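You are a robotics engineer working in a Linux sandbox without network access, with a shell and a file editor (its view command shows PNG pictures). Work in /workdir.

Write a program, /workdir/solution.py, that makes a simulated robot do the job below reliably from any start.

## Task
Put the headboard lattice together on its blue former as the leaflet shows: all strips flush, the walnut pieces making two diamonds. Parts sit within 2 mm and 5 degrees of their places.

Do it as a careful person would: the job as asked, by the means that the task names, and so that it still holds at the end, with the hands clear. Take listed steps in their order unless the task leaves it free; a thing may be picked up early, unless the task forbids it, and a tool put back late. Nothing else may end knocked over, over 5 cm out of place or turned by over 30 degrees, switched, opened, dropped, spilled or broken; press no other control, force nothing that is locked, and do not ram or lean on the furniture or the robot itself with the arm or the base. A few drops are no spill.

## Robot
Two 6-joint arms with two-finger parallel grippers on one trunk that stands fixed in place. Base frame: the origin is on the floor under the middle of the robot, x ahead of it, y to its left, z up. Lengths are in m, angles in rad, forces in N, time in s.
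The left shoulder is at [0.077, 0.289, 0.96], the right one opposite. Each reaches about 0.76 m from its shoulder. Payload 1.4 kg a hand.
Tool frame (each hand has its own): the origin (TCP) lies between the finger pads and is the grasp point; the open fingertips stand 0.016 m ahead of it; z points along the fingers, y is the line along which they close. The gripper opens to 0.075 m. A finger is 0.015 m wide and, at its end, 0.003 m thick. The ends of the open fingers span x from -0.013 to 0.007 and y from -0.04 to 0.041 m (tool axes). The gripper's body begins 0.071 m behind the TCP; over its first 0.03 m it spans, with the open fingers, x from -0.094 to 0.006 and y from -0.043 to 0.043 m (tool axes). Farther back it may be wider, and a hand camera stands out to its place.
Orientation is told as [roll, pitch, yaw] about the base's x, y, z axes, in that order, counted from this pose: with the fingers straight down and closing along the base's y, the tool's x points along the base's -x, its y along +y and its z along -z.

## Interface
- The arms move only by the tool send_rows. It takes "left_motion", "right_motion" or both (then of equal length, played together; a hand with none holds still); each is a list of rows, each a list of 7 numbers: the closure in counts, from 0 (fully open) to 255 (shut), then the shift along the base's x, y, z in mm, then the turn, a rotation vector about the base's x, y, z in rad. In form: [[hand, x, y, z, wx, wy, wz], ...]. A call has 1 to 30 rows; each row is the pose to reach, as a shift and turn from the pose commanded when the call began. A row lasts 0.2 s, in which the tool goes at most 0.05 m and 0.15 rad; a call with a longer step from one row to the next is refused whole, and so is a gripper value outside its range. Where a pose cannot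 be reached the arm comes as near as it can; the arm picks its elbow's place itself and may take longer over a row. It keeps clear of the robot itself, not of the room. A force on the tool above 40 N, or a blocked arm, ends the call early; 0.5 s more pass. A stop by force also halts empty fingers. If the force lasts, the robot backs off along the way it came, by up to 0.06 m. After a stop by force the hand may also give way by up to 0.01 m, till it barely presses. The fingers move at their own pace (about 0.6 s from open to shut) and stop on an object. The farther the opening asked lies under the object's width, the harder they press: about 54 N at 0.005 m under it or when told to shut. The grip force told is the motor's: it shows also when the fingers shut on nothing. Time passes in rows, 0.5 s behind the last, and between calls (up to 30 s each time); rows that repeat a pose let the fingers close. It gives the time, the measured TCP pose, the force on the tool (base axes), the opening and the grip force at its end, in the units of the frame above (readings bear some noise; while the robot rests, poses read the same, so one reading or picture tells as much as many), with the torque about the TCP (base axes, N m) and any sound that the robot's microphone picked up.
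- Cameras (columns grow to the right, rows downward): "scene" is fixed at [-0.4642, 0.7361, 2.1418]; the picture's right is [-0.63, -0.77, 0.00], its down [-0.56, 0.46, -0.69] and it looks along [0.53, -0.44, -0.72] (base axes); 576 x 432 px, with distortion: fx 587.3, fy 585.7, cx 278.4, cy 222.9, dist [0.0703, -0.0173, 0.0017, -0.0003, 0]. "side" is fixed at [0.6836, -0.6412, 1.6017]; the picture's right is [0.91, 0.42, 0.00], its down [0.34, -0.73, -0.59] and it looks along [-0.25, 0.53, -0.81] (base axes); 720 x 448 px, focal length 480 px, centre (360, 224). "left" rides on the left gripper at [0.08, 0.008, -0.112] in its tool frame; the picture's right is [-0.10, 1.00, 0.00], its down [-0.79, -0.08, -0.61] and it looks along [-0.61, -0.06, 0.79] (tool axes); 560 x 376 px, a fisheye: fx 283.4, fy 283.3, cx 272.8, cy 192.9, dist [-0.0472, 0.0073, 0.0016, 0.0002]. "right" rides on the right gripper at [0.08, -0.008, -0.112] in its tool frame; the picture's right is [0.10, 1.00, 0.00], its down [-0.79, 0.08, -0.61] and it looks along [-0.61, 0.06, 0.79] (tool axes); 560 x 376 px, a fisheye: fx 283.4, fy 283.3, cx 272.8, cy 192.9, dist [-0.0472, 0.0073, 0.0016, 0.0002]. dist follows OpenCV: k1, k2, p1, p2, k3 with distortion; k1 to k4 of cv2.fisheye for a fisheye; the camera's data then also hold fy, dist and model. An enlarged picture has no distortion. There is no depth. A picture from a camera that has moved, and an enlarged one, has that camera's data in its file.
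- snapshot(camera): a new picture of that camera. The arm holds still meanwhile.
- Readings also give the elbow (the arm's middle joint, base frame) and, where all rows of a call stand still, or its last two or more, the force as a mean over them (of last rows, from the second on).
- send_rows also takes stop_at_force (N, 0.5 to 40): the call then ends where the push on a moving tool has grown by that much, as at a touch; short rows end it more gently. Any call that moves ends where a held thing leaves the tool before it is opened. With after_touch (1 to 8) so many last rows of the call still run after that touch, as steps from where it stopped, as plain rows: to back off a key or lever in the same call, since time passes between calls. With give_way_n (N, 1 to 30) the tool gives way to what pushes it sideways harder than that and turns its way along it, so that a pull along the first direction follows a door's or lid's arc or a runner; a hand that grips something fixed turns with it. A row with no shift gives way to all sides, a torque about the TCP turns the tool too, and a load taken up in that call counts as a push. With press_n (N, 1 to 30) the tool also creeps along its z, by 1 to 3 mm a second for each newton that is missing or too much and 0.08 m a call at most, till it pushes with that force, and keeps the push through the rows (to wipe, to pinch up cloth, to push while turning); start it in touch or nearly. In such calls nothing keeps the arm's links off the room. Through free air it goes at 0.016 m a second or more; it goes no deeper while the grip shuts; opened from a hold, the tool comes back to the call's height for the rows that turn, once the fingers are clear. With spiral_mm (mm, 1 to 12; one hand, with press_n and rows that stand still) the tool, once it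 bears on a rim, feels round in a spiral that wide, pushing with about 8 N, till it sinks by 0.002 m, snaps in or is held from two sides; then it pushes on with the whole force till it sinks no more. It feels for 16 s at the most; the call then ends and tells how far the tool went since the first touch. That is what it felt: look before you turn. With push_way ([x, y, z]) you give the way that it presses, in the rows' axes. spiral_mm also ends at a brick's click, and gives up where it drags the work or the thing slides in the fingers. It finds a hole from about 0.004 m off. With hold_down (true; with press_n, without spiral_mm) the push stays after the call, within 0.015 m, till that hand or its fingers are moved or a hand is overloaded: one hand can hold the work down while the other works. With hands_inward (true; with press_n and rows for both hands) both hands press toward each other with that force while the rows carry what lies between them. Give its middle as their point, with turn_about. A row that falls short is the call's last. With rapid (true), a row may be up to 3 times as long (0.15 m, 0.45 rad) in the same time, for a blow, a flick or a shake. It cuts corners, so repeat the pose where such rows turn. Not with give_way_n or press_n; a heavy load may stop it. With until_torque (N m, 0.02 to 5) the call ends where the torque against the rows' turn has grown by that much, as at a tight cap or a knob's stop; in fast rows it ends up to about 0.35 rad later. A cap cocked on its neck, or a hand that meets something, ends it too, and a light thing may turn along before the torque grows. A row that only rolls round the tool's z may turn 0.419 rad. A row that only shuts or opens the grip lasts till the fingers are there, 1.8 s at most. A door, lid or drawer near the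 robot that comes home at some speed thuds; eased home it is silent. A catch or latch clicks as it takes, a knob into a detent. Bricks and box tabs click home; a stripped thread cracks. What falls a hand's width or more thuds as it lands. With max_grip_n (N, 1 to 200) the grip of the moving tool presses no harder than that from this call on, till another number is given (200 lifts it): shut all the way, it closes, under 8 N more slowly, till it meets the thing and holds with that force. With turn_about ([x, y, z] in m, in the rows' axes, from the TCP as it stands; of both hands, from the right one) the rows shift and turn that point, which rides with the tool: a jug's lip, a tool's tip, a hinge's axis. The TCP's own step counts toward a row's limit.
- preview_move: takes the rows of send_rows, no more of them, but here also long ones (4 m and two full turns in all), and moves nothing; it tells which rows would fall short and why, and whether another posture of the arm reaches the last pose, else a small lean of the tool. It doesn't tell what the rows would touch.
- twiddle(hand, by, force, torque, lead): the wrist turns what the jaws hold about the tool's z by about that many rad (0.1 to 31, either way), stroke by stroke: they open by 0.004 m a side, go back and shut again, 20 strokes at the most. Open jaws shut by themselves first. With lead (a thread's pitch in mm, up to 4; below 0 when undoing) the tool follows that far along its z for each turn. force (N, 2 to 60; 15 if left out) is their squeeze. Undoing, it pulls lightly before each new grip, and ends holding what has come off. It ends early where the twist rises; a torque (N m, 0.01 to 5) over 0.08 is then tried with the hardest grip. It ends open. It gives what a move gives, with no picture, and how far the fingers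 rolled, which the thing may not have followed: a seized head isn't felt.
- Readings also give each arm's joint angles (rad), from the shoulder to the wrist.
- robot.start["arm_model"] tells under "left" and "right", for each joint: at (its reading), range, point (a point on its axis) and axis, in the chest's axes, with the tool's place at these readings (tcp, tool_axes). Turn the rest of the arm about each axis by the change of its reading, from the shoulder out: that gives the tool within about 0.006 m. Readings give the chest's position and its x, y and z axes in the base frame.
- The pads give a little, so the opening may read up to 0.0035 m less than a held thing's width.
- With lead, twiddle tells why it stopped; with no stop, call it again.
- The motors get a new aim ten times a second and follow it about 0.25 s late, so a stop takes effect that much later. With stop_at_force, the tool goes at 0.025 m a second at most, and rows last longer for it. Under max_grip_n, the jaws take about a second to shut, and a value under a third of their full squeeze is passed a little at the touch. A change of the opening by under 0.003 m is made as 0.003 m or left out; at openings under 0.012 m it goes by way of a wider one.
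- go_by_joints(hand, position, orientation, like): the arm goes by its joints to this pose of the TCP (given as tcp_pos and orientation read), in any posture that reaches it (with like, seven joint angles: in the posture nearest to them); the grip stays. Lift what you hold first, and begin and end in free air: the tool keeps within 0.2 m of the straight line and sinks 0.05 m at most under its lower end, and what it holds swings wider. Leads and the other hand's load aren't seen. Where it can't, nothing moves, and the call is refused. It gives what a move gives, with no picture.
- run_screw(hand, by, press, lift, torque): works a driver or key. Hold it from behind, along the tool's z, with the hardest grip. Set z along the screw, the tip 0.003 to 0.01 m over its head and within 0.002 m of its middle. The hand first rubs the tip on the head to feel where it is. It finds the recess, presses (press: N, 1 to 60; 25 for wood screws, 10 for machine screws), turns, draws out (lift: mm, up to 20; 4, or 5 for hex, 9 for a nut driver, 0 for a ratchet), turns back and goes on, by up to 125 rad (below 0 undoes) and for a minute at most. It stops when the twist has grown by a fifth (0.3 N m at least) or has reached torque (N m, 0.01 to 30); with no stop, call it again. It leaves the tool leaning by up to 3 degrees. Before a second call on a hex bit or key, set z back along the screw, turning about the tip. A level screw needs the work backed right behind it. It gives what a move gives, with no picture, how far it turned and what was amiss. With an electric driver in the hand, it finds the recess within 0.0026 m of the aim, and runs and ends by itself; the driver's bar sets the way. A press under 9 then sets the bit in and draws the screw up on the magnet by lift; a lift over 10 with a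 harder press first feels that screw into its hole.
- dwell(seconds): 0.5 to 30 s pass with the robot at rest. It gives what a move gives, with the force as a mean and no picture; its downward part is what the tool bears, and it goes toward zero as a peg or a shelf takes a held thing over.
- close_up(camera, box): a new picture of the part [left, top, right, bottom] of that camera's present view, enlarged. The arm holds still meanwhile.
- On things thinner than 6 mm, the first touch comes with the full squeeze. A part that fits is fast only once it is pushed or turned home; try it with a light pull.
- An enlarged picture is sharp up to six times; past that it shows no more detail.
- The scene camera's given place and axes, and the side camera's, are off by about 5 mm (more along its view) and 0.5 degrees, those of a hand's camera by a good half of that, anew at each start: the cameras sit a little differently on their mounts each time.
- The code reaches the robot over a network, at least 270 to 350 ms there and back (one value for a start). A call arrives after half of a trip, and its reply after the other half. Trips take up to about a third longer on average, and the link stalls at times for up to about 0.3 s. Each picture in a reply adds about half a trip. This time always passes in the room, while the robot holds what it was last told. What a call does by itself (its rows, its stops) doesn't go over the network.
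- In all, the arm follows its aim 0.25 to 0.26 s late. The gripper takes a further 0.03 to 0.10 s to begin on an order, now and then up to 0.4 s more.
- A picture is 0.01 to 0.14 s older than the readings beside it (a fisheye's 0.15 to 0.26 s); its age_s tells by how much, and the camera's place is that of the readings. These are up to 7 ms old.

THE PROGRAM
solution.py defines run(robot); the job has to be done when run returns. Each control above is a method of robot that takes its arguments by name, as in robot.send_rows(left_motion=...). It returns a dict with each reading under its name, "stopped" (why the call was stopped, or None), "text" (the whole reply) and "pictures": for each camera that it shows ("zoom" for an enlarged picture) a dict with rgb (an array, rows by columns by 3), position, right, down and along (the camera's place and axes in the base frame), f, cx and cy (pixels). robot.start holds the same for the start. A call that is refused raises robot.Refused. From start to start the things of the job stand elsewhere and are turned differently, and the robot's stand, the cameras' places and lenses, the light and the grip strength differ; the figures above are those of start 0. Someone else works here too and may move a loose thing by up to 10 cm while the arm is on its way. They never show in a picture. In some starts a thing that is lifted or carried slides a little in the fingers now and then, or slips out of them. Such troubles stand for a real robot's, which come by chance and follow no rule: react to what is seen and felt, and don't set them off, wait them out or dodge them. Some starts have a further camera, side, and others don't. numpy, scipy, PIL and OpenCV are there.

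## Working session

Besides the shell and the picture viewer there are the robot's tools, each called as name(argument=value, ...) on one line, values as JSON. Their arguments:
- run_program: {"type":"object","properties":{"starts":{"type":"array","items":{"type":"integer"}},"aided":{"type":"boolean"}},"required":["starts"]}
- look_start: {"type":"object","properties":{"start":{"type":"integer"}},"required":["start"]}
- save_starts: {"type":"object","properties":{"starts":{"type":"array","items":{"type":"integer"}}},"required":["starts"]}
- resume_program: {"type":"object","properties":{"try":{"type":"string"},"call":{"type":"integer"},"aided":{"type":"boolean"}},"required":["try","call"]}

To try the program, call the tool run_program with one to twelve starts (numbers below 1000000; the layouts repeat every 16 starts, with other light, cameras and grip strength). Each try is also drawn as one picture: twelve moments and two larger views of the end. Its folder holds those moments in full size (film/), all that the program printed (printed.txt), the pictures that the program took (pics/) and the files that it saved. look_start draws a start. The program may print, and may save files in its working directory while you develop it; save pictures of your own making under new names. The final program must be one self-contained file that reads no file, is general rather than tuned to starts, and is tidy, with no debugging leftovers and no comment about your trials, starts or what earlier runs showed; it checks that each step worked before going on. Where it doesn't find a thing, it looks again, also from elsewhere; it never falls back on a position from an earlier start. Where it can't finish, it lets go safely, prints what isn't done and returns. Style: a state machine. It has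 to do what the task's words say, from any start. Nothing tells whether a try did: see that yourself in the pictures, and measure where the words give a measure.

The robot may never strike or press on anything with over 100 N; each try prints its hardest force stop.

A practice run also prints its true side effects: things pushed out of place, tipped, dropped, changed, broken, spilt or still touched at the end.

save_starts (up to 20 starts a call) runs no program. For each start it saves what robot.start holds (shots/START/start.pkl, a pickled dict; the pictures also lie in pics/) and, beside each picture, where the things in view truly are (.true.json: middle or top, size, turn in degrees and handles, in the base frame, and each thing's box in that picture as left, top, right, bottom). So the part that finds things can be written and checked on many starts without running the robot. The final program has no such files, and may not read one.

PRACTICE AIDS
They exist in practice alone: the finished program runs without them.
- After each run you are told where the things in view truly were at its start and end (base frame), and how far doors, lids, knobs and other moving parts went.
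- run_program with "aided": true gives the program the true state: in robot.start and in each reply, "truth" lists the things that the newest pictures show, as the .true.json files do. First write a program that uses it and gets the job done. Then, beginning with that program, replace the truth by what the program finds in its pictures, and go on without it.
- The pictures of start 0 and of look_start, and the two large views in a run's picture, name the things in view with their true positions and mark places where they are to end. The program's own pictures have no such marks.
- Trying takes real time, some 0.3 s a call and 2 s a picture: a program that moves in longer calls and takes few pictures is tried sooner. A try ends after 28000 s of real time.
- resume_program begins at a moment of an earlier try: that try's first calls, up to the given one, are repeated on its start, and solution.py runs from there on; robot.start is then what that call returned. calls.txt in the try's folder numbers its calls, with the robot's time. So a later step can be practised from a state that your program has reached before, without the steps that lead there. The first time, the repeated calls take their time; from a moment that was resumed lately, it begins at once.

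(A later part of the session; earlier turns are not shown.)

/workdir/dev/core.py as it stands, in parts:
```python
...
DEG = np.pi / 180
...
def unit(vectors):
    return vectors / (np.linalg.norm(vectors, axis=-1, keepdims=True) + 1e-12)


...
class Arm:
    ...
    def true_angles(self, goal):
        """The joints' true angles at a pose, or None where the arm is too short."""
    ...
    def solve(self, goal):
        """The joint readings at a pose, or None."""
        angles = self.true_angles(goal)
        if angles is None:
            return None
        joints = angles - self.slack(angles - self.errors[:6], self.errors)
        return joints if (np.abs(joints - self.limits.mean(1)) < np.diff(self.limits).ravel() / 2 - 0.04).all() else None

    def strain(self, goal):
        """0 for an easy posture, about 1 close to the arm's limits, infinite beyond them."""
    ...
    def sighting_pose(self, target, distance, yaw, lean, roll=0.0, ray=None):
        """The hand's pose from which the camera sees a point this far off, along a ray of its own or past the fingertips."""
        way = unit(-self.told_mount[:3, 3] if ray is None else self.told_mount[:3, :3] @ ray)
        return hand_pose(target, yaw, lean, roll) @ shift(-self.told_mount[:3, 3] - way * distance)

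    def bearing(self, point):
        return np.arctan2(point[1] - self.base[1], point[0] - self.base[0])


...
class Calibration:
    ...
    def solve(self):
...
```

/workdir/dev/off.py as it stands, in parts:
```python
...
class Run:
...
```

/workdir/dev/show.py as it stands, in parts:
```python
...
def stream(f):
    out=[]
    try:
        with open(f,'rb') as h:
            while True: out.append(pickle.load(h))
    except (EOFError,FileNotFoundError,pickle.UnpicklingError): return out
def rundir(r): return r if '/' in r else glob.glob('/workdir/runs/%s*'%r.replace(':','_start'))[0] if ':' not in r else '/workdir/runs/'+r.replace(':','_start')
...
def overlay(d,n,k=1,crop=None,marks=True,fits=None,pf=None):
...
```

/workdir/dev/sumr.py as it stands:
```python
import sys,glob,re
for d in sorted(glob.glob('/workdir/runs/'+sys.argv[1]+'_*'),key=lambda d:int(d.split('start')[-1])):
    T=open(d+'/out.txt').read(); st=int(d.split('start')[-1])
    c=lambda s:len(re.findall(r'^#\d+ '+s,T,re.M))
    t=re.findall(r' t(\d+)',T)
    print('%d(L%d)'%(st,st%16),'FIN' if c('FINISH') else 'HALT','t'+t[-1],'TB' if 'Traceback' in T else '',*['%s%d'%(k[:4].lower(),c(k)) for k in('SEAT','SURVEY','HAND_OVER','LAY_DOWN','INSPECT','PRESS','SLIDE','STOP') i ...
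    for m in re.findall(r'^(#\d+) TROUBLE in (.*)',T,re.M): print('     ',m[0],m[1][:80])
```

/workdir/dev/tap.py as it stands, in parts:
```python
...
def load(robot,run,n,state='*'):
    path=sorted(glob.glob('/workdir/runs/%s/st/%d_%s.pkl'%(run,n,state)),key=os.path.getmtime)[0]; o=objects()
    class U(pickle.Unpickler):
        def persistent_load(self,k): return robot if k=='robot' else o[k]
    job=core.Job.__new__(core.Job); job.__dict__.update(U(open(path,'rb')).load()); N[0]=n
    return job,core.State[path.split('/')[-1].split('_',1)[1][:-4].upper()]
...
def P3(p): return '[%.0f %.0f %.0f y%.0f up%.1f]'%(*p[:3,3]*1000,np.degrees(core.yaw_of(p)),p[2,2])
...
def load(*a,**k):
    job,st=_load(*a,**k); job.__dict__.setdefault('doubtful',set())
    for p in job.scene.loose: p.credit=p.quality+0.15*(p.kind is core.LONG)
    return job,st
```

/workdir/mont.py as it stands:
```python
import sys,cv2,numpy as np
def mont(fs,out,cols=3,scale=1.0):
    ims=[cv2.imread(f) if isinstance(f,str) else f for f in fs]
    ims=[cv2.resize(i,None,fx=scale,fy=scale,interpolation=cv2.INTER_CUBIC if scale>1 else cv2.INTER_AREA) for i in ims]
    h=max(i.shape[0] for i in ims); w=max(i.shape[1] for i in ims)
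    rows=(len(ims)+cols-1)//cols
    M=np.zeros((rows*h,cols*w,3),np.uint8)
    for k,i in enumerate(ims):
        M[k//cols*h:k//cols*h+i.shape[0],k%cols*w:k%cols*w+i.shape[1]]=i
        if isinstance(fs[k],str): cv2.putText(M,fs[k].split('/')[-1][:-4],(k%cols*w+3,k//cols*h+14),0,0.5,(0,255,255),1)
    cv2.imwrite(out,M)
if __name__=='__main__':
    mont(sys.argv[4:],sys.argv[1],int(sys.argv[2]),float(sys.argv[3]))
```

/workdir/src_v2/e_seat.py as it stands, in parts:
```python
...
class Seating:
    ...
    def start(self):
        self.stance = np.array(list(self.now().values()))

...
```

run_program(starts=[17,18,19,21,24,25,28,29])

```text
start 17: the program ran to its end; ended at 1343 s after 542 calls; force stops 0; side effects: la board is still touched; picture: runs/033_start17/film.png
truly, at the start (base frame, m): long lattice strip middle [0.4, 0.0, 0.749], turned -90.0 degrees; long lattice strip middle [0.441, 0.0, 0.749], turned -90.0 degrees; long lattice strip middle [0.482, 0.0, 0.749], turned -90.0 degrees; short lattice strip middle [0.55, 0.216, 0.749], turned -90.0 degrees; short lattice strip middle [0.55, 0.256, 0.749], turned -90.0 degrees; short lattice strip middle [0.55, 0.296, 0.749], turned -90.0 degrees; short lattice strip middle [0.55, 0.336, 0.749], turned -90.0 degrees; short lattice strip middle [0.55, 0.376, 0.749], turned -90.0 degrees; walnut diagonal middle [0.427, -0.294, 0.749], turned -89.0 degrees; walnut diagonal middle [0.616, -0.344, 0.749], turned 9.0 degrees; walnut diagonal middle [0.49, -0.296, 0.749], turned 0.0 degrees; walnut diagonal middle [0.384, -0.258, 0.749], turned -83.0 degrees; walnut diagonal middle [0.497, -0.373, 0.734], turned -4.0 degrees; walnut diagonal middle [0.448, -0.199, 0.749],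 turned -9.0 degrees; walnut diagonal middle [0.689, -0.225, 0.749], turned 171.0 degrees; walnut diagonal middle [0.695, -0.296, 0.749], turned 6.0 degrees
truly, at the end (base frame, m): long lattice strip middle [0.556, 0.014, 0.774], turned -89.0 degrees; long lattice strip middle [0.416, 0.011, 0.774], turned -89.0 degrees; long lattice strip middle [0.486, 0.013, 0.774], turned -89.0 degrees; short lattice strip middle [0.489, -0.128, 0.774], turned -89.0 degrees; short lattice strip middle [0.486, 0.013, 0.774], turned -89.0 degrees; short lattice strip middle [0.485, 0.082, 0.774], turned -89.0 degrees; short lattice strip middle [0.488, -0.058, 0.774], turned -89.0 degrees; short lattice strip middle [0.483, 0.152, 0.774], turned -89.0 degrees; walnut diagonal middle [0.523, -0.092, 0.774], turned 46.0 degrees; walnut diagonal middle [0.448, 0.117, 0.774], turned 46.0 degrees; walnut diagonal middle [0.453, -0.094, 0.774], turned -44.0 degrees; walnut diagonal middle [0.451, -0.024, 0.774], turned 46.0 degrees; walnut diagonal middle [0.497, -0.373, 0.734], turned -4.0 degrees; walnut diagonal middle [0.45, 0.047, 0.774], turned -44.0 degrees; walnut diagonal middle [0.522, -0.021, 0.774], turned 136.0 degrees; walnut diagonal middle [0.52, 0.048, 0.774], turned 46.0 degrees
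Could not pick a part up: the fingers do not get down beside the walnut piece
Could not pick a part up: the fingers do not get down beside the walnut piece
Could not pick a part up: the fingers do not get down beside the walnut piece
Could not pick a part up: the walnut piece is not where it was
Could not pick a part up: the fingers do not get down beside the walnut piece
Could not pick a part up: the fingers do not get down beside the walnut piece

start 18: the program ran to its end; ended at 1303 s after 534 calls; force stops 0; side effects: none; picture: runs/033_start18/film.png
truly, at the start (base frame, m): long lattice strip middle [0.242, -0.059, 0.749], turned 84.0 degrees; long lattice strip middle [0.291, -0.1, 0.749], turned -90.0 degrees; long lattice strip middle [0.332, -0.1, 0.749], turned -90.0 degrees; short lattice strip middle [0.4, 0.116, 0.749], turned -90.0 degrees; short lattice strip middle [0.4, 0.156, 0.749], turned -90.0 degrees; short lattice strip middle [0.4, 0.196, 0.749], turned -90.0 degrees; short lattice strip middle [0.4, 0.236, 0.749], turned -90.0 degrees; short lattice strip middle [0.4, 0.276, 0.749], turned -90.0 degrees; walnut diagonal middle [0.328, -0.326, 0.749], turned -34.0 degrees; walnut diagonal middle [0.241, -0.398, 0.749], turned -141.0 degrees; walnut diagonal middle [0.34, -0.396, 0.749], turned 0.0 degrees; walnut diagonal middle [0.264, -0.481, 0.734], turned 176.0 degrees; walnut diagonal middle [0.547, -0.458, 0.749], turned 127.0 degrees; walnut diagonal middle [0.472, -0.452, 0.749], turned -44.0 degrees; walnut diagonal middle [0.528, -0.318, 0.749], turned 176.0 degrees; walnut diagonal middle [0.233, -0.31, 0.749], turned 161.0 degrees
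truly, at the end (base frame, m): long lattice strip middle [0.391, -0.1, 0.774], turned 90.0 degrees; long lattice strip middle [0.461, -0.1, 0.774], turned -90.0 degrees; long lattice strip middle [0.531, -0.1, 0.774], turned -90.0 degrees; short lattice strip middle [0.461, -0.101, 0.774], turned -90.0 degrees; short lattice strip middle [0.461, 0.04, 0.774], turned -90.0 degrees; short lattice strip middle [0.461, -0.171, 0.774], turned -90.0 degrees; short lattice strip middle [0.461, -0.241, 0.774], turned -90.0 degrees; short lattice strip middle [0.461, -0.031, 0.774], turned -90.0 degrees; walnut diagonal middle [0.496, -0.136, 0.774], turned -45.0 degrees; walnut diagonal middle [0.425, -0.206, 0.774], turned 135.0 degrees; walnut diagonal middle [0.425, -0.136, 0.774], turned 45.0 degrees; walnut diagonal middle [0.495, 0.005, 0.774], turned 134.0 degrees; walnut diagonal middle [0.425, 0.004, 0.774], turned -135.0 degrees; walnut diagonal middle [0.496, -0.206, 0.774], turned 45.0 degrees; walnut diagonal middle [0.425, -0.066, 0.774], turned 135.0 degrees; walnut diagonal middle [0.495, -0.066, 0.774], turned -134.0 degrees
Could not pick a part up: the fingers do not get down beside the walnut piece

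start 19: the program ran to its end; ended at 1616 s after 624 calls; force stops 0; side effects: none; picture: runs/033_start19/film.png
truly, at the start (base frame, m): long lattice strip middle [0.3, -0.05, 0.749], turned -90.0 degrees; long lattice strip middle [0.341, -0.05, 0.749], turned -90.0 degrees; long lattice strip middle [0.382, -0.05, 0.749], turned -90.0 degrees; short lattice strip middle [0.365, 0.172, 0.749], turned -96.0 degrees; short lattice strip middle [0.45, 0.206, 0.749], turned -90.0 degrees; short lattice strip middle [0.45, 0.246, 0.749], turned -90.0 degrees; short lattice strip middle [0.493, 0.28, 0.749], turned 86.0 degrees; short lattice strip middle [0.45, 0.326, 0.749], turned -90.0 degrees; walnut diagonal middle [0.39, -0.266, 0.749], turned 0.0 degrees; walnut diagonal middle [0.39, -0.306, 0.749], turned 0.0 degrees; walnut diagonal middle [0.485, -0.329, 0.749], turned 145.0 degrees; walnut diagonal middle [0.362, -0.399, 0.749], turned 65.0 degrees; walnut diagonal middle [0.51, -0.266, 0.749], turned 0.0 degrees; walnut diagonal middle [0.607, -0.313, 0.749], turned 22.0 degrees; walnut diagonal middle [0.499, -0.398, 0.749], turned -143.0 degrees; walnut diagonal middle [0.279, -0.375, 0.749], turned 16.0 degrees
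truly, at the end (base frame, m): long lattice strip middle [0.44, -0.05, 0.774], turned -90.0 degrees; long lattice strip middle [0.51, -0.05, 0.774], turned -90.0 degrees; long lattice strip middle [0.581, -0.05, 0.774], turned -90.0 degrees; short lattice strip middle [0.511, -0.12, 0.774], turned -90.0 degrees; short lattice strip middle [0.511, -0.05, 0.774], turned -90.0 degrees; short lattice strip middle [0.51, 0.09, 0.774], turned -90.0 degrees; short lattice strip middle [0.511, -0.19, 0.774], turned 90.0 degrees; short lattice strip middle [0.511, 0.02, 0.774], turned -90.0 degrees; walnut diagonal middle [0.475, -0.016, 0.774], turned 135.0 degrees; walnut diagonal middle [0.545, -0.156, 0.774], turned 45.0 degrees; walnut diagonal middle [0.475, 0.054, 0.774], turned -135.0 degrees; walnut diagonal middle [0.475, -0.086, 0.774], turned 45.0 degrees; walnut diagonal middle [0.545, -0.085, 0.774], turned -45.0 degrees; walnut diagonal middle [0.475, -0.156, 0.774], turned -45.0 degrees; walnut diagonal middle [0.545, -0.016, 0.774], turned -135.0 degrees; walnut diagonal middle [0.545, 0.055, 0.774], turned 135.0 degrees
Could not look the lattice over: the walnut piece at x -35, y -105 mm of the former is not in its place
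Could not guide the part into its place: the walnut piece does not show in the fingers as it should
Could not find a way on for the held part: the walnut piece does not show in the fingers as it should
Could not find a way on for the held part: the walnut piece does not show in the fingers as it should
Could not pick a part up: the walnut piece is not where it was

start 21: the program ran to its end; ended at 1020 s after 422 calls; force stops 0; side effects: none; picture: runs/033_start21/film.png
truly, at the start (base frame, m): long lattice strip middle [0.3, -0.15, 0.749], turned -90.0 degrees; long lattice strip middle [0.341, -0.15, 0.749], turned -90.0 degrees; long lattice strip middle [0.382, -0.15, 0.749], turned -90.0 degrees; short lattice strip middle [0.45, 0.066, 0.749], turned -90.0 degrees; short lattice strip middle [0.45, 0.106, 0.749], turned -90.0 degrees; short lattice strip middle [0.45, 0.146, 0.749], turned -90.0 degrees; short lattice strip middle [0.468, 0.196, 0.749], turned 89.0 degrees; short lattice strip middle [0.45, 0.226, 0.749], turned -90.0 degrees; walnut diagonal middle [0.39, -0.366, 0.749], turned 0.0 degrees; walnut diagonal middle [0.39, -0.406, 0.749], turned 0.0 degrees; walnut diagonal middle [0.572, -0.45, 0.749], turned 89.0 degrees; walnut diagonal middle [0.513, -0.541, 0.745], turned 64.0 degrees; walnut diagonal middle [0.51, -0.366, 0.749], turned 0.0 degrees; walnut diagonal middle [0.466, -0.472, 0.749], turned -174.0 degrees; walnut diagonal middle [0.356, -0.464, 0.749], turned 72.0 degrees; walnut diagonal middle [0.268, -0.45, 0.74], turned 41.0 degrees
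truly, at the end (base frame, m): long lattice strip middle [0.441, -0.15, 0.774], turned -90.0 degrees; long lattice strip middle [0.511, -0.15, 0.774], turned -90.0 degrees; long lattice strip middle [0.581, -0.15, 0.774], turned -90.0 degrees; short lattice strip middle [0.511, -0.149, 0.774], turned -90.0 degrees; short lattice strip middle [0.511, -0.08, 0.774], turned -90.0 degrees; short lattice strip middle [0.511, -0.01, 0.774], turned -90.0 degrees; short lattice strip middle [0.511, -0.29, 0.774], turned 90.0 degrees; short lattice strip middle [0.511, -0.22, 0.774], turned -90.0 degrees; walnut diagonal middle [0.476, -0.115, 0.774], turned -45.0 degrees; walnut diagonal middle [0.476, -0.255, 0.774], turned -45.0 degrees; walnut diagonal middle [0.545, -0.185, 0.774], turned 134.0 degrees; walnut diagonal middle [0.512, -0.542, 0.745], turned 64.0 degrees; walnut diagonal middle [0.475, -0.045, 0.774], turned 46.0 degrees; walnut diagonal middle [0.476, -0.185, 0.774], turned -135.0 degrees; walnut diagonal middle [0.545, -0.255, 0.774], turned -134.0 degrees; walnut diagonal middle [0.266, -0.45, 0.74], turned 42.0 degrees
Could not learn the arms' errors from the former: a pose is out of the right arm's reach
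Could not find a way on for the held part: the walnut piece does not show in the fingers as it should
Could not find a way on for the held part: the walnut piece does not show in the fingers as it should
Could not find a way on for the held part: the walnut piece does not show in the fingers as it should
Could not pick a part up: the right arm was stopped: out of reach
Could not get clear after a trouble: the right arm was stopped: out of reach

start 24: the program ran to its end; ended at 21 s after 15 calls; force stops 0; side effects: none; picture: runs/033_start24/film.png
truly, at the start (base frame, m): long lattice strip middle [0.35, 0.0, 0.749], turned -90.0 degrees; long lattice strip middle [0.391, 0.0, 0.749], turned -90.0 degrees; long lattice strip middle [0.432, 0.0, 0.749], turned -90.0 degrees; short lattice strip middle [0.438, 0.207, 0.749], turned 95.0 degrees; short lattice strip middle [0.53, 0.249, 0.749], turned -86.0 degrees; short lattice strip middle [0.494, 0.284, 0.749], turned 90.0 degrees; short lattice strip middle [0.5, 0.336, 0.749], turned -90.0 degrees; short lattice strip middle [0.5, 0.376, 0.749], turned -90.0 degrees; walnut diagonal middle [0.444, -0.38, 0.734], turned 167.0 degrees; walnut diagonal middle [0.618, -0.388, 0.74], turned 145.0 degrees; walnut diagonal middle [0.356, -0.326, 0.749], turned 74.0 degrees; walnut diagonal middle [0.644, -0.307, 0.749], turned 120.0 degrees; walnut diagonal middle [0.355, -0.235, 0.749], turned -13.0 degrees; walnut diagonal middle [0.491, -0.237, 0.749], turned 88.0 degrees; walnut diagonal middle [0.458, -0.28, 0.749], turned 85.0 degrees; walnut diagonal middle [0.557, -0.292, 0.749], turned -107.0 degrees
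truly, at the end (base frame, m): long lattice strip middle [0.35, 0.0, 0.749], turned -90.0 degrees; long lattice strip middle [0.391, 0.0, 0.749], turned -90.0 degrees; long lattice strip middle [0.432, 0.0, 0.749], turned -90.0 degrees; short lattice strip middle [0.438, 0.207, 0.749], turned 95.0 degrees; short lattice strip middle [0.53, 0.249, 0.749], turned -86.0 degrees; short lattice strip middle [0.494, 0.284, 0.749], turned 90.0 degrees; short lattice strip middle [0.5, 0.336, 0.749], turned -90.0 degrees; short lattice strip middle [0.5, 0.376, 0.749], turned -90.0 degrees; walnut diagonal middle [0.444, -0.38, 0.734], turned 167.0 degrees; walnut diagonal middle [0.618, -0.388, 0.74], turned 145.0 degrees; walnut diagonal middle [0.356, -0.326, 0.749], turned 74.0 degrees; walnut diagonal middle [0.644, -0.307, 0.749], turned 120.0 degrees; walnut diagonal middle [0.355, -0.235, 0.749], turned -13.0 degrees; walnut diagonal middle [0.491, -0.237, 0.749], turned 88.0 degrees; walnut diagonal middle [0.458, -0.28, 0.749], turned 85.0 degrees; walnut diagonal middle [0.557, -0.292, 0.749], turned -107.0 degrees
Could not learn the arms' errors from the former: a pose is out of the right arm's reach
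Could not learn the arms' errors from the former: a pose is out of the right arm's reach
Could not learn the arms' errors from the former: a pose is out of the right arm's reach
Could not learn the arms' errors from the former: a pose is out of the right arm's reach
Could not learn the arms' errors from the former: a pose is out of the right arm's reach
Could not learn the arms' errors from the former: a pose is out of the right arm's reach

start 25: the program ran to its end; ended at 305 s after 126 calls; force stops 0; side effects: none; picture: runs/033_start25/film.png
truly, at the start (base frame, m): long lattice strip middle [0.35, -0.1, 0.749], turned -90.0 degrees; long lattice strip middle [0.391, -0.1, 0.749], turned -90.0 degrees; long lattice strip middle [0.432, -0.1, 0.749], turned -90.0 degrees; short lattice strip middle [0.462, 0.107, 0.749], turned 95.0 degrees; short lattice strip middle [0.446, 0.163, 0.749], turned -85.0 degrees; short lattice strip middle [0.5, 0.196, 0.749], turned -90.0 degrees; short lattice strip middle [0.5, 0.236, 0.749], turned -90.0 degrees; short lattice strip middle [0.53, 0.275, 0.749], turned 94.0 degrees; walnut diagonal middle [0.469, -0.387, 0.749], turned 35.0 degrees; walnut diagonal middle [0.536, -0.349, 0.749], turned -93.0 degrees; walnut diagonal middle [0.737, -0.402, 0.74], turned -40.0 degrees; walnut diagonal middle [0.338, -0.439, 0.749], turned -143.0 degrees; walnut diagonal middle [0.341, -0.373, 0.749], turned 153.0 degrees; walnut diagonal middle [0.654, -0.394, 0.749], turned -75.0 degrees; walnut diagonal middle [0.338, -0.313, 0.749], turned 29.0 degrees; walnut diagonal middle [0.441, -0.476, 0.734], turned 175.0 degrees
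truly, at the end (base frame, m): long lattice strip middle [0.35, -0.1, 0.749], turned -90.0 degrees; long lattice strip middle [0.391, -0.1, 0.749], turned -90.0 degrees; long lattice strip middle [0.432, -0.1, 0.749], turned -90.0 degrees; short lattice strip middle [0.462, 0.107, 0.749], turned 95.0 degrees; short lattice strip middle [0.446, 0.163, 0.749], turned -85.0 degrees; short lattice strip middle [0.5, 0.196, 0.749], turned -90.0 degrees; short lattice strip middle [0.5, 0.236, 0.749], turned -90.0 degrees; short lattice strip middle [0.53, 0.275, 0.749], turned 94.0 degrees; walnut diagonal middle [0.469, -0.387, 0.749], turned 35.0 degrees; walnut diagonal middle [0.536, -0.349, 0.749], turned -93.0 degrees; walnut diagonal middle [0.737, -0.402, 0.74], turned -40.0 degrees; walnut diagonal middle [0.338, -0.439, 0.749], turned -143.0 degrees; walnut diagonal middle [0.341, -0.373, 0.749], turned 153.0 degrees; walnut diagonal middle [0.654, -0.394, 0.749], turned -75.0 degrees; walnut diagonal middle [0.338, -0.313, 0.749], turned 29.0 degrees; walnut diagonal middle [0.441, -0.476, 0.734], turned 175.0 degrees
Could not learn the arms' errors from the former: a pose is out of the left arm's reach
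Could not learn the arms' errors from the former: a pose is out of the left arm's reach
Could not learn the arms' errors from the former: a pose is out of the left arm's reach
Could not learn the arms' errors from the former: a pose is out of the left arm's reach
Could not learn the arms' errors from the former: a pose is out of the left arm's reach
Could not learn the arms' errors from the former: a pose is out of the left arm's reach

start 28: the program ran to its end; ended at 1231 s after 364 calls; force stops 0; side effects: la long0 is still touched; picture: runs/033_start28/film.png
truly, at the start (base frame, m): long lattice strip middle [0.4, 0.05, 0.749], turned -90.0 degrees; long lattice strip middle [0.441, 0.05, 0.749], turned -90.0 degrees; long lattice strip middle [0.482, 0.05, 0.749], turned -90.0 degrees; short lattice strip middle [0.55, 0.266, 0.749], turned -90.0 degrees; short lattice strip middle [0.55, 0.306, 0.749], turned -90.0 degrees; short lattice strip middle [0.55, 0.346, 0.749], turned -90.0 degrees; short lattice strip middle [0.55, 0.386, 0.749], turned -90.0 degrees; short lattice strip middle [0.55, 0.426, 0.749], turned -90.0 degrees; walnut diagonal middle [0.428, -0.135, 0.749], turned 0.0 degrees; walnut diagonal middle [0.502, -0.185, 0.749], turned 43.0 degrees; walnut diagonal middle [0.558, -0.197, 0.749], turned 92.0 degrees; walnut diagonal middle [0.426, -0.244, 0.749], turned 91.0 degrees; walnut diagonal middle [0.615, -0.2, 0.749], turned 47.0 degrees; walnut diagonal middle [0.703, -0.189, 0.749], turned 45.0 degrees; walnut diagonal middle [0.652, -0.29, 0.749], turned 37.0 degrees; walnut diagonal middle [0.555, -0.286, 0.749], turned 29.0 degrees
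truly, at the end (base frame, m): long lattice strip middle [0.352, 0.028, 0.939], turned 156.0 degrees; long lattice strip middle [0.414, 0.068, 0.774], turned -91.0 degrees; long lattice strip middle [0.484, 0.067, 0.774], turned -91.0 degrees; short lattice strip middle [0.549, 0.266, 0.749], turned -90.0 degrees; short lattice strip middle [0.549, 0.306, 0.749], turned -90.0 degrees; short lattice strip middle [0.549, 0.346, 0.749], turned -90.0 degrees; short lattice strip middle [0.549, 0.386, 0.749], turned -90.0 degrees; short lattice strip middle [0.549, 0.426, 0.749], turned -90.0 degrees; walnut diagonal middle [0.427, -0.135, 0.749], turned 0.0 degrees; walnut diagonal middle [0.501, -0.185, 0.749], turned 43.0 degrees; walnut diagonal middle [0.557, -0.197, 0.749], turned 92.0 degrees; walnut diagonal middle [0.425, -0.244, 0.749], turned 91.0 degrees; walnut diagonal middle [0.614, -0.2, 0.749], turned 47.0 degrees; walnut diagonal middle [0.702, -0.189, 0.749], turned 45.0 degrees; walnut diagonal middle [0.651, -0.29, 0.749], turned 37.0 degrees; walnut diagonal middle [0.554, -0.286, 0.749], turned 29.0 degrees
Could not pick a part up: the long strip is not where it was
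Could not find the loose parts: no long strip is to be seen
Could not find the loose parts: no long strip is to be seen
Could not find the loose parts: no long strip is to be seen
Could not hand the part over, to turn it upright: the long strip is not where it was
Could not hand the part over, to turn it upright: the long strip is not where it was

start 29: the program ran to its end; ended at 309 s after 126 calls; force stops 0; side effects: none; picture: runs/033_start29/film.png
truly, at the start (base frame, m): long lattice strip middle [0.359, -0.309, 0.749], turned 89.0 degrees; long lattice strip middle [0.391, -0.1, 0.749], turned -90.0 degrees; long lattice strip middle [0.432, -0.1, 0.749], turned -90.0 degrees; short lattice strip middle [0.5, 0.116, 0.749], turned -90.0 degrees; short lattice strip middle [0.5, 0.156, 0.749], turned -90.0 degrees; short lattice strip middle [0.5, 0.196, 0.749], turned -90.0 degrees; short lattice strip middle [0.53, 0.241, 0.749], turned -88.0 degrees; short lattice strip middle [0.5, 0.276, 0.749], turned -90.0 degrees; walnut diagonal middle [0.44, -0.316, 0.749], turned 0.0 degrees; walnut diagonal middle [0.506, -0.348, 0.749], turned -169.0 degrees; walnut diagonal middle [0.43, -0.419, 0.749], turned -174.0 degrees; walnut diagonal middle [0.51, -0.472, 0.734], turned 2.0 degrees; walnut diagonal middle [0.584, -0.375, 0.749], turned -78.0 degrees; walnut diagonal middle [0.653, -0.351, 0.749], turned 136.0 degrees; walnut diagonal middle [0.66, -0.46, 0.743], turned 81.0 degrees; walnut diagonal middle [0.56, -0.436, 0.749], turned 0.0 degrees
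truly, at the end (base frame, m): long lattice strip middle [0.359, -0.309, 0.749], turned 89.0 degrees; long lattice strip middle [0.391, -0.1, 0.749], turned -90.0 degrees; long lattice strip middle [0.432, -0.1, 0.749], turned -90.0 degrees; short lattice strip middle [0.5, 0.116, 0.749], turned -90.0 degrees; short lattice strip middle [0.5, 0.156, 0.749], turned -90.0 degrees; short lattice strip middle [0.5, 0.196, 0.749], turned -90.0 degrees; short lattice strip middle [0.53, 0.241, 0.749], turned -88.0 degrees; short lattice strip middle [0.5, 0.276, 0.749], turned -90.0 degrees; walnut diagonal middle [0.44, -0.316, 0.749], turned 0.0 degrees; walnut diagonal middle [0.506, -0.348, 0.749], turned -169.0 degrees; walnut diagonal middle [0.43, -0.419, 0.749], turned -174.0 degrees; walnut diagonal middle [0.51, -0.472, 0.734], turned 2.0 degrees; walnut diagonal middle [0.584, -0.375, 0.749], turned -78.0 degrees; walnut diagonal middle [0.653, -0.351, 0.749], turned 136.0 degrees; walnut diagonal middle [0.66, -0.46, 0.743], turned 81.0 degrees; walnut diagonal middle [0.56, -0.436, 0.749], turned 0.0 degrees
Could not learn the arms' errors from the former: a pose is out of the left arm's reach
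Could not learn the arms' errors from the former: a pose is out of the left arm's reach
Could not learn the arms' errors from the former: a pose is out of the left arm's reach
Could not learn the arms' errors from the former: a pose is out of the left arm's reach
Could not learn the arms' errors from the former: a pose is out of the left arm's reach
Could not learn the arms' errors from the former: a pose is out of the left arm's reach
```

```bash
cd /workdir; python dev/sumr.py 033
```

```text
17(L1) HALT t1325  seat15 surv7 lay_2 slid2 0
      #465 pick : the fingers do not get down beside the walnut piece
      #479 pick : the fingers do not get down beside the walnut piece
      #492 pick : the fingers do not get down beside the walnut piece
      #497 pick : the walnut piece is not where it was
      #512 pick : the fingers do not get down beside the walnut piece
      #526 pick : the fingers do not get down beside the walnut piece
      #542 pick : the fingers do not get down beside the walnut piece
18(L2) FIN t1296  seat16 surv2 hand1 lay_4 insp20 0
      #438 pick : the fingers do not get down beside the walnut piece
19(L3) FIN t1609  seat18 surv2 lay_3 insp50 pres2 0
      #299 inspect : the walnut piece at x -35, y -105 mm of the former is not in its place
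      #392 seat : the walnut piece does not show in the fingers as it should
      #393 route : the walnut piece does not show in the fingers as it should
      #394 route : the walnut piece does not show in the fingers as it should
      #540 pick : the walnut piece is not where it was
21(L5) HALT t1018  seat14 surv1 lay_3 insp3 0
      #3 calibrate : a pose is out of the right arm's reach
      #355 route : the walnut piece does not show in the fingers as it should
      #357 route : the walnut piece does not show in the fingers as it should
      #359 route : the walnut piece does not show in the fingers as it should
      #420 pick : the right arm was stopped: out of reach
      #421 recover : the right arm was stopped: out of reach
      #422 recover : the right arm was stopped: out of reach
24(L8) HALT t18  0
      #3 calibrate : a pose is out of the right arm's reach
      #5 calibrate : a pose is out of the right arm's reach
      #7 calibrate : a pose is out of the right arm's reach
      #9 calibrate : a pose is out of the right arm's reach
      #11 calibrate : a pose is out of the right arm's reach
      #13 calibrate : a pose is out of the right arm's reach
      #15 calibrate : a pose is out of the right arm's reach
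25(L9) HALT t261  0
      #18 calibrate : a pose is out of the left arm's reach
      #36 calibrate : a pose is out of the left arm's reach
      #54 calibrate : a pose is out of the left arm's reach
      #72 calibrate : a pose is out of the left arm's reach
      #90 calibrate : a pose is out of the left arm's reach
      #108 calibrate : a pose is out of the left arm's reach
      #126 calibrate : a pose is out of the left arm's reach
28(L12) HALT t1203  seat2 surv5 hand4 lay_1 slid2 0
      #161 pick : the long strip is not where it was
      #207 survey : no long strip is to be seen
      #251 survey : no long strip is to be seen
      #295 survey : no long strip is to be seen
      #332 hand_over : the long strip is not where it was
      #338 hand_over : the long strip is not where it was
      #364 hand_over : the long strip is not in the fingers
29(L13) HALT t264  0
      #18 calibrate : a pose is out of the left arm's reach
      #36 calibrate : a pose is out of the left arm's reach
      #54 calibrate : a pose is out of the left arm's reach
      #72 calibrate : a pose is out of the left arm's reach
      #90 calibrate : a pose is out of the left arm's reach
      #108 calibrate : a pose is out of the left arm's reach
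      #126 calibrate : a pose is out of the left arm's reach
```

```bash
cd /workdir && cat > t28.py <<'E'
import sys; sys.path.insert(0,'/workdir/dev')
from off import *
np.set_printoptions(precision=2)
for r,n in (('033:24',3),('033:25',18),('033:29',18)):
    R=Run(r); m,_,name=[t for t in R.states if t[0]==n][0]; job,_=tap.load(R,os.path.basename(R.d),m,name)
    print(r,[c[0][:4] for k,c in R.calls.items() if k<=n][-5:])
    for arm in job.arms: print('  ',arm.side,arm.base,P3(arm.pose),arm.joints,arm.errors)
    F=[f for f in stream(R.d+'/fits.pkl') if f['n']<=n]; print('  ',[(f['n'],round(f['q'],2),P3(f['pose'])) for f in F][-3:])
    arm=job.arm; target=F[-1]['pose'][:3,3].copy(); target[2]=.763
    for turn, lean, roll, distance in ((45, 0, 0, 0.35),):
        for back, more in ((0, 0), (0.03, 5), (0.06, 10), (0.1, 10), (0.14, 15)):
            p=arm.sighting_pose(target + unit(arm.base - target) * (1, 1, 0) * back, distance,arm.bearing(target) + arm.sign * turn * DEG,(lean + more) * DEG, arm.sign * roll * DEG)
            print('    ',P3(p),arm.strain(p),arm.true_angles(p),arm.solve(p))
print(arm.limits.T)
E
python t28.py
```

```text
033:24 ['star', 'send', 'send', 'snap']
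   left [0.06 0.3  0.92] [259 470 952 y-150 up-1.0] [-0.68  0.13  1.73  1.28  1.58 -0.15] [0. 0. 0. 0. 0. 0. 0. 0. 0. 0. 0. 0. 0. 0. 0. 0.]
   right [ 0.06 -0.3   0.92] [379 -100 984 y-170 up-1.0] [0.55 0.38 1.28 1.29 1.64 0.37] [0. 0. 0. 0. 0. 0. 0. 0. 0. 0. 0. 0. 0. 0. 0. 0.]
   []Traceback (most recent call last):
  File "/workdir/t28.py", line 9, in <module>
    arm=job.arm; target=F[-1]['pose'][:3,3].copy(); target[2]=.763
                        ~^^^^
IndexError: list index out of range
```

save_starts(starts=[16,20,22,23,26,27,30,31,100,101,102,103,1000,1001,1002,1003,50000,50001,50002,50003])

```text
shots/16: start.pkl, pics/000_scene.true.json, pics/000_right.true.json, pics/000_left.true.json, pics/000_side.true.json
shots/20: start.pkl, pics/000_scene.true.json, pics/000_right.true.json, pics/000_left.true.json, pics/000_side.true.json
shots/22: start.pkl, pics/000_scene.true.json, pics/000_right.true.json, pics/000_left.true.json, pics/000_side.true.json
shots/23: start.pkl, pics/000_scene.true.json, pics/000_right.true.json, pics/000_left.true.json, pics/000_side.true.json
shots/26: start.pkl, pics/000_scene.true.json, pics/000_right.true.json, pics/000_left.true.json, pics/000_side.true.json
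shots/27: start.pkl, pics/000_scene.true.json, pics/000_right.true.json, pics/000_left.true.json, pics/000_side.true.json
shots/30: start.pkl, pics/000_scene.true.json, pics/000_right.true.json, pics/000_left.true.json, pics/000_side.true.json
shots/31: start.pkl, pics/000_scene.true.json, pics/000_right.true.json, pics/000_left.true.json, pics/000_side.true.json
shots/100: start.pkl, pics/000_scene.true.json, pics/000_right.true.json, pics/000_left.true.json, pics/000_side.true.json
shots/101: start.pkl, pics/000_scene.true.json, pics/000_right.true.json, pics/000_left.true.json, pics/000_side.true.json
shots/102: start.pkl, pics/000_scene.true.json, pics/000_right.true.json, pics/000_left.true.json, pics/000_side.true.json
shots/103: start.pkl, pics/000_scene.true.json, pics/000_right.true.json, pics/000_left.true.json, pics/000_side.true.json
shots/1000: start.pkl, pics/000_scene.true.json, pics/000_right.true.json, pics/000_left.true.json, pics/000_side.true.json
shots/1001: start.pkl, pics/000_scene.true.json, pics/000_right.true.json, pics/000_left.true.json, pics/000_side.true.json
shots/1002: start.pkl, pics/000_scene.true.json, pics/000_right.true.json, pics/000_left.true.json, pics/000_side.true.json
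shots/1003: start.pkl, pics/000_scene.true.json, pics/000_right.true.json, pics/000_left.true.json, pics/000_side.true.json
shots/50000: start.pkl, pics/000_scene.true.json, pics/000_right.true.json, pics/000_left.true.json, pics/000_side.true.json
shots/50001: start.pkl, pics/000_scene.true.json, pics/000_right.true.json, pics/000_left.true.json, pics/000_side.true.json
shots/50002: start.pkl, pics/000_scene.true.json, pics/000_right.true.json, pics/000_left.true.json, pics/000_side.true.json
shots/50003: start.pkl, pics/000_scene.true.json, pics/000_right.true.json, pics/000_left.true.json, pics/000_side.true.json
```

```bash
cd /workdir && python - <<'E'
import pickle,glob,numpy as np,sys
sys.path.insert(0,'dev')
from show import *
from mont import mont
np.set_printoptions(precision=3,suppress=True,linewidth=200)
S={int(f.split('/')[1]):pickle.load(open(f,'rb')) for f in glob.glob('shots/*/start.pkl')}
S.update({int(d.split('start')[-1]):stream(d+'/calls.pkl')[0][2] for d in glob.glob('runs/033_*')})
for k in sorted(S):
    if k in(0,1,2) or k>15:
        s=S[k]; c=np.array(s['chest position']); print(k,c,np.array(s['chest axes'])[0],np.array(s['arm_model']['left']['point'][0]),np.array(s['arm_model']['right']['point'][0]),np.array(s['arm_model']['right']['axis'][0]))
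mont([overlay(rundir(r),n,0.75) for r,n in (('033:24',3),('033:21',3),('033:25',18),('033:29',18))],'v/a.png',2,1.0)
E
```

```text
0 [ 0.   -0.    0.96] [1. 0. 0.] [ 0.06   0.3   -0.041] [ 0.06  -0.3   -0.041] [0. 0. 1.]
1 [ 0.   -0.    0.96] [1. 0. 0.] [ 0.06   0.3   -0.041] [ 0.06  -0.3   -0.041] [0. 0. 1.]
2 [-0.   -0.    0.96] [1. 0. 0.] [ 0.06   0.3   -0.041] [ 0.06  -0.3   -0.041] [0. 0. 1.]
16 [-0.    0.    0.96] [1. 0. 0.] [ 0.06   0.3   -0.041] [ 0.06  -0.3   -0.041] [0. 0. 1.]
17 [ 0.   -0.    0.96] [1. 0. 0.] [ 0.06   0.3   -0.041] [ 0.06  -0.3   -0.041] [0. 0. 1.]
18 [-0.    0.    0.96] [1. 0. 0.] [ 0.06   0.3   -0.041] [ 0.06  -0.3   -0.041] [0. 0. 1.]
19 [-0.    0.    0.96] [1. 0. 0.] [ 0.06   0.3   -0.041] [ 0.06  -0.3   -0.041] [0. 0. 1.]
20 [-0.   -0.    0.96] [1. 0. 0.] [ 0.06   0.3   -0.041] [ 0.06  -0.3   -0.041] [0. 0. 1.]
21 [-0.    0.    0.96] [1. 0. 0.] [ 0.06   0.3   -0.041] [ 0.06  -0.3   -0.041] [0. 0. 1.]
22 [-0.   -0.    0.96] [1. 0. 0.] [ 0.06   0.3   -0.041] [ 0.06  -0.3   -0.041] [0. 0. 1.]
23 [ 0.   -0.    0.96] [1. 0. 0.] [ 0.06   0.3   -0.041] [ 0.06  -0.3   -0.041] [0. 0. 1.]
24 [ 0.   -0.    0.96] [1. 0. 0.] [ 0.06   0.3   -0.041] [ 0.06  -0.3   -0.041] [0. 0. 1.]
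25 [0.   0.   0.96] [1. 0. 0.] [ 0.06   0.3   -0.041] [ 0.06  -0.3   -0.041] [0. 0. 1.]
26 [-0.    0.    0.96] [1. 0. 0.] [ 0.06   0.3   -0.041] [ 0.06  -0.3   -0.041] [0. 0. 1.]
27 [-0.    0.    0.96] [1. 0. 0.] [ 0.06   0.3   -0.041] [ 0.06  -0.3   -0.041] [0. 0. 1.]
28 [ 0.   -0.    0.96] [1. 0. 0.] [ 0.06   0.3   -0.041] [ 0.06  -0.3   -0.041] [0. 0. 1.]
29 [ 0.   -0.    0.96] [1. 0. 0.] [ 0.06   0.3   -0.041] [ 0.06  -0.3   -0.041] [0. 0. 1.]
30 [0.   0.   0.96] [1. 0. 0.] [ 0.06   0.3   -0.041] [ 0.06  -0.3   -0.041] [0. 0. 1.]
31 [ 0.   -0.    0.96] [1. 0. 0.] [ 0.06   0.3   -0.041] [ 0.06  -0.3   -0.041] [0. 0. 1.]
100 [ 0.   -0.    0.96] [1. 0. 0.] [ 0.06   0.3   -0.041] [ 0.06  -0.3   -0.041] [0. 0. 1.]
101 [-0.   -0.    0.96] [1. 0. 0.] [ 0.06   0.3   -0.041] [ 0.06  -0.3   -0.041] [0. 0. 1.]
102 [0.   0.   0.96] [1. 0. 0.] [ 0.06   0.3   -0.041] [ 0.06  -0.3   -0.041] [0. 0. 1.]
103 [-0.   -0.    0.96] [1. 0. 0.] [ 0.06   0.3   -0.041] [ 0.06  -0.3   -0.041] [0. 0. 1.]
1000 [0.   0.   0.96] [1. 0. 0.] [ 0.06   0.3   -0.041] [ 0.06  -0.3   -0.041] [0. 0. 1.]
1001 [ 0.   -0.    0.96] [1. 0. 0.] [ 0.06   0.3   -0.041] [ 0.06  -0.3   -0.041] [0. 0. 1.]
1002 [ 0.   -0.    0.96] [1. 0. 0.] [ 0.06   0.3   -0.041] [ 0.06  -0.3   -0.041] [0. 0. 1.]
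1003 [-0.    0.    0.96] [1. 0. 0.] [ 0.06   0.3   -0.041] [ 0.06  -0.3   -0.041] [0. 0. 1.]
50000 [0.   0.   0.96] [1. 0. 0.] [ 0.06   0.3   -0.041] [ 0.06  -0.3   -0.041] [0. 0. 1.]
50001 [-0.    0.    0.96] [1. 0. 0.] [ 0.06   0.3   -0.041] [ 0.06  -0.3   -0.041] [0. 0. 1.]
50002 [-0.   -0.    0.96] [1. 0. 0.] [ 0.06   0.3   -0.041] [ 0.06  -0.3   -0.041] [0. 0. 1.]
50003 [-0.    0.    0.96] [1. 0. 0.] [ 0.06   0.3   -0.041] [ 0.06  -0.3   -0.041] [0. 0. 1.]
```

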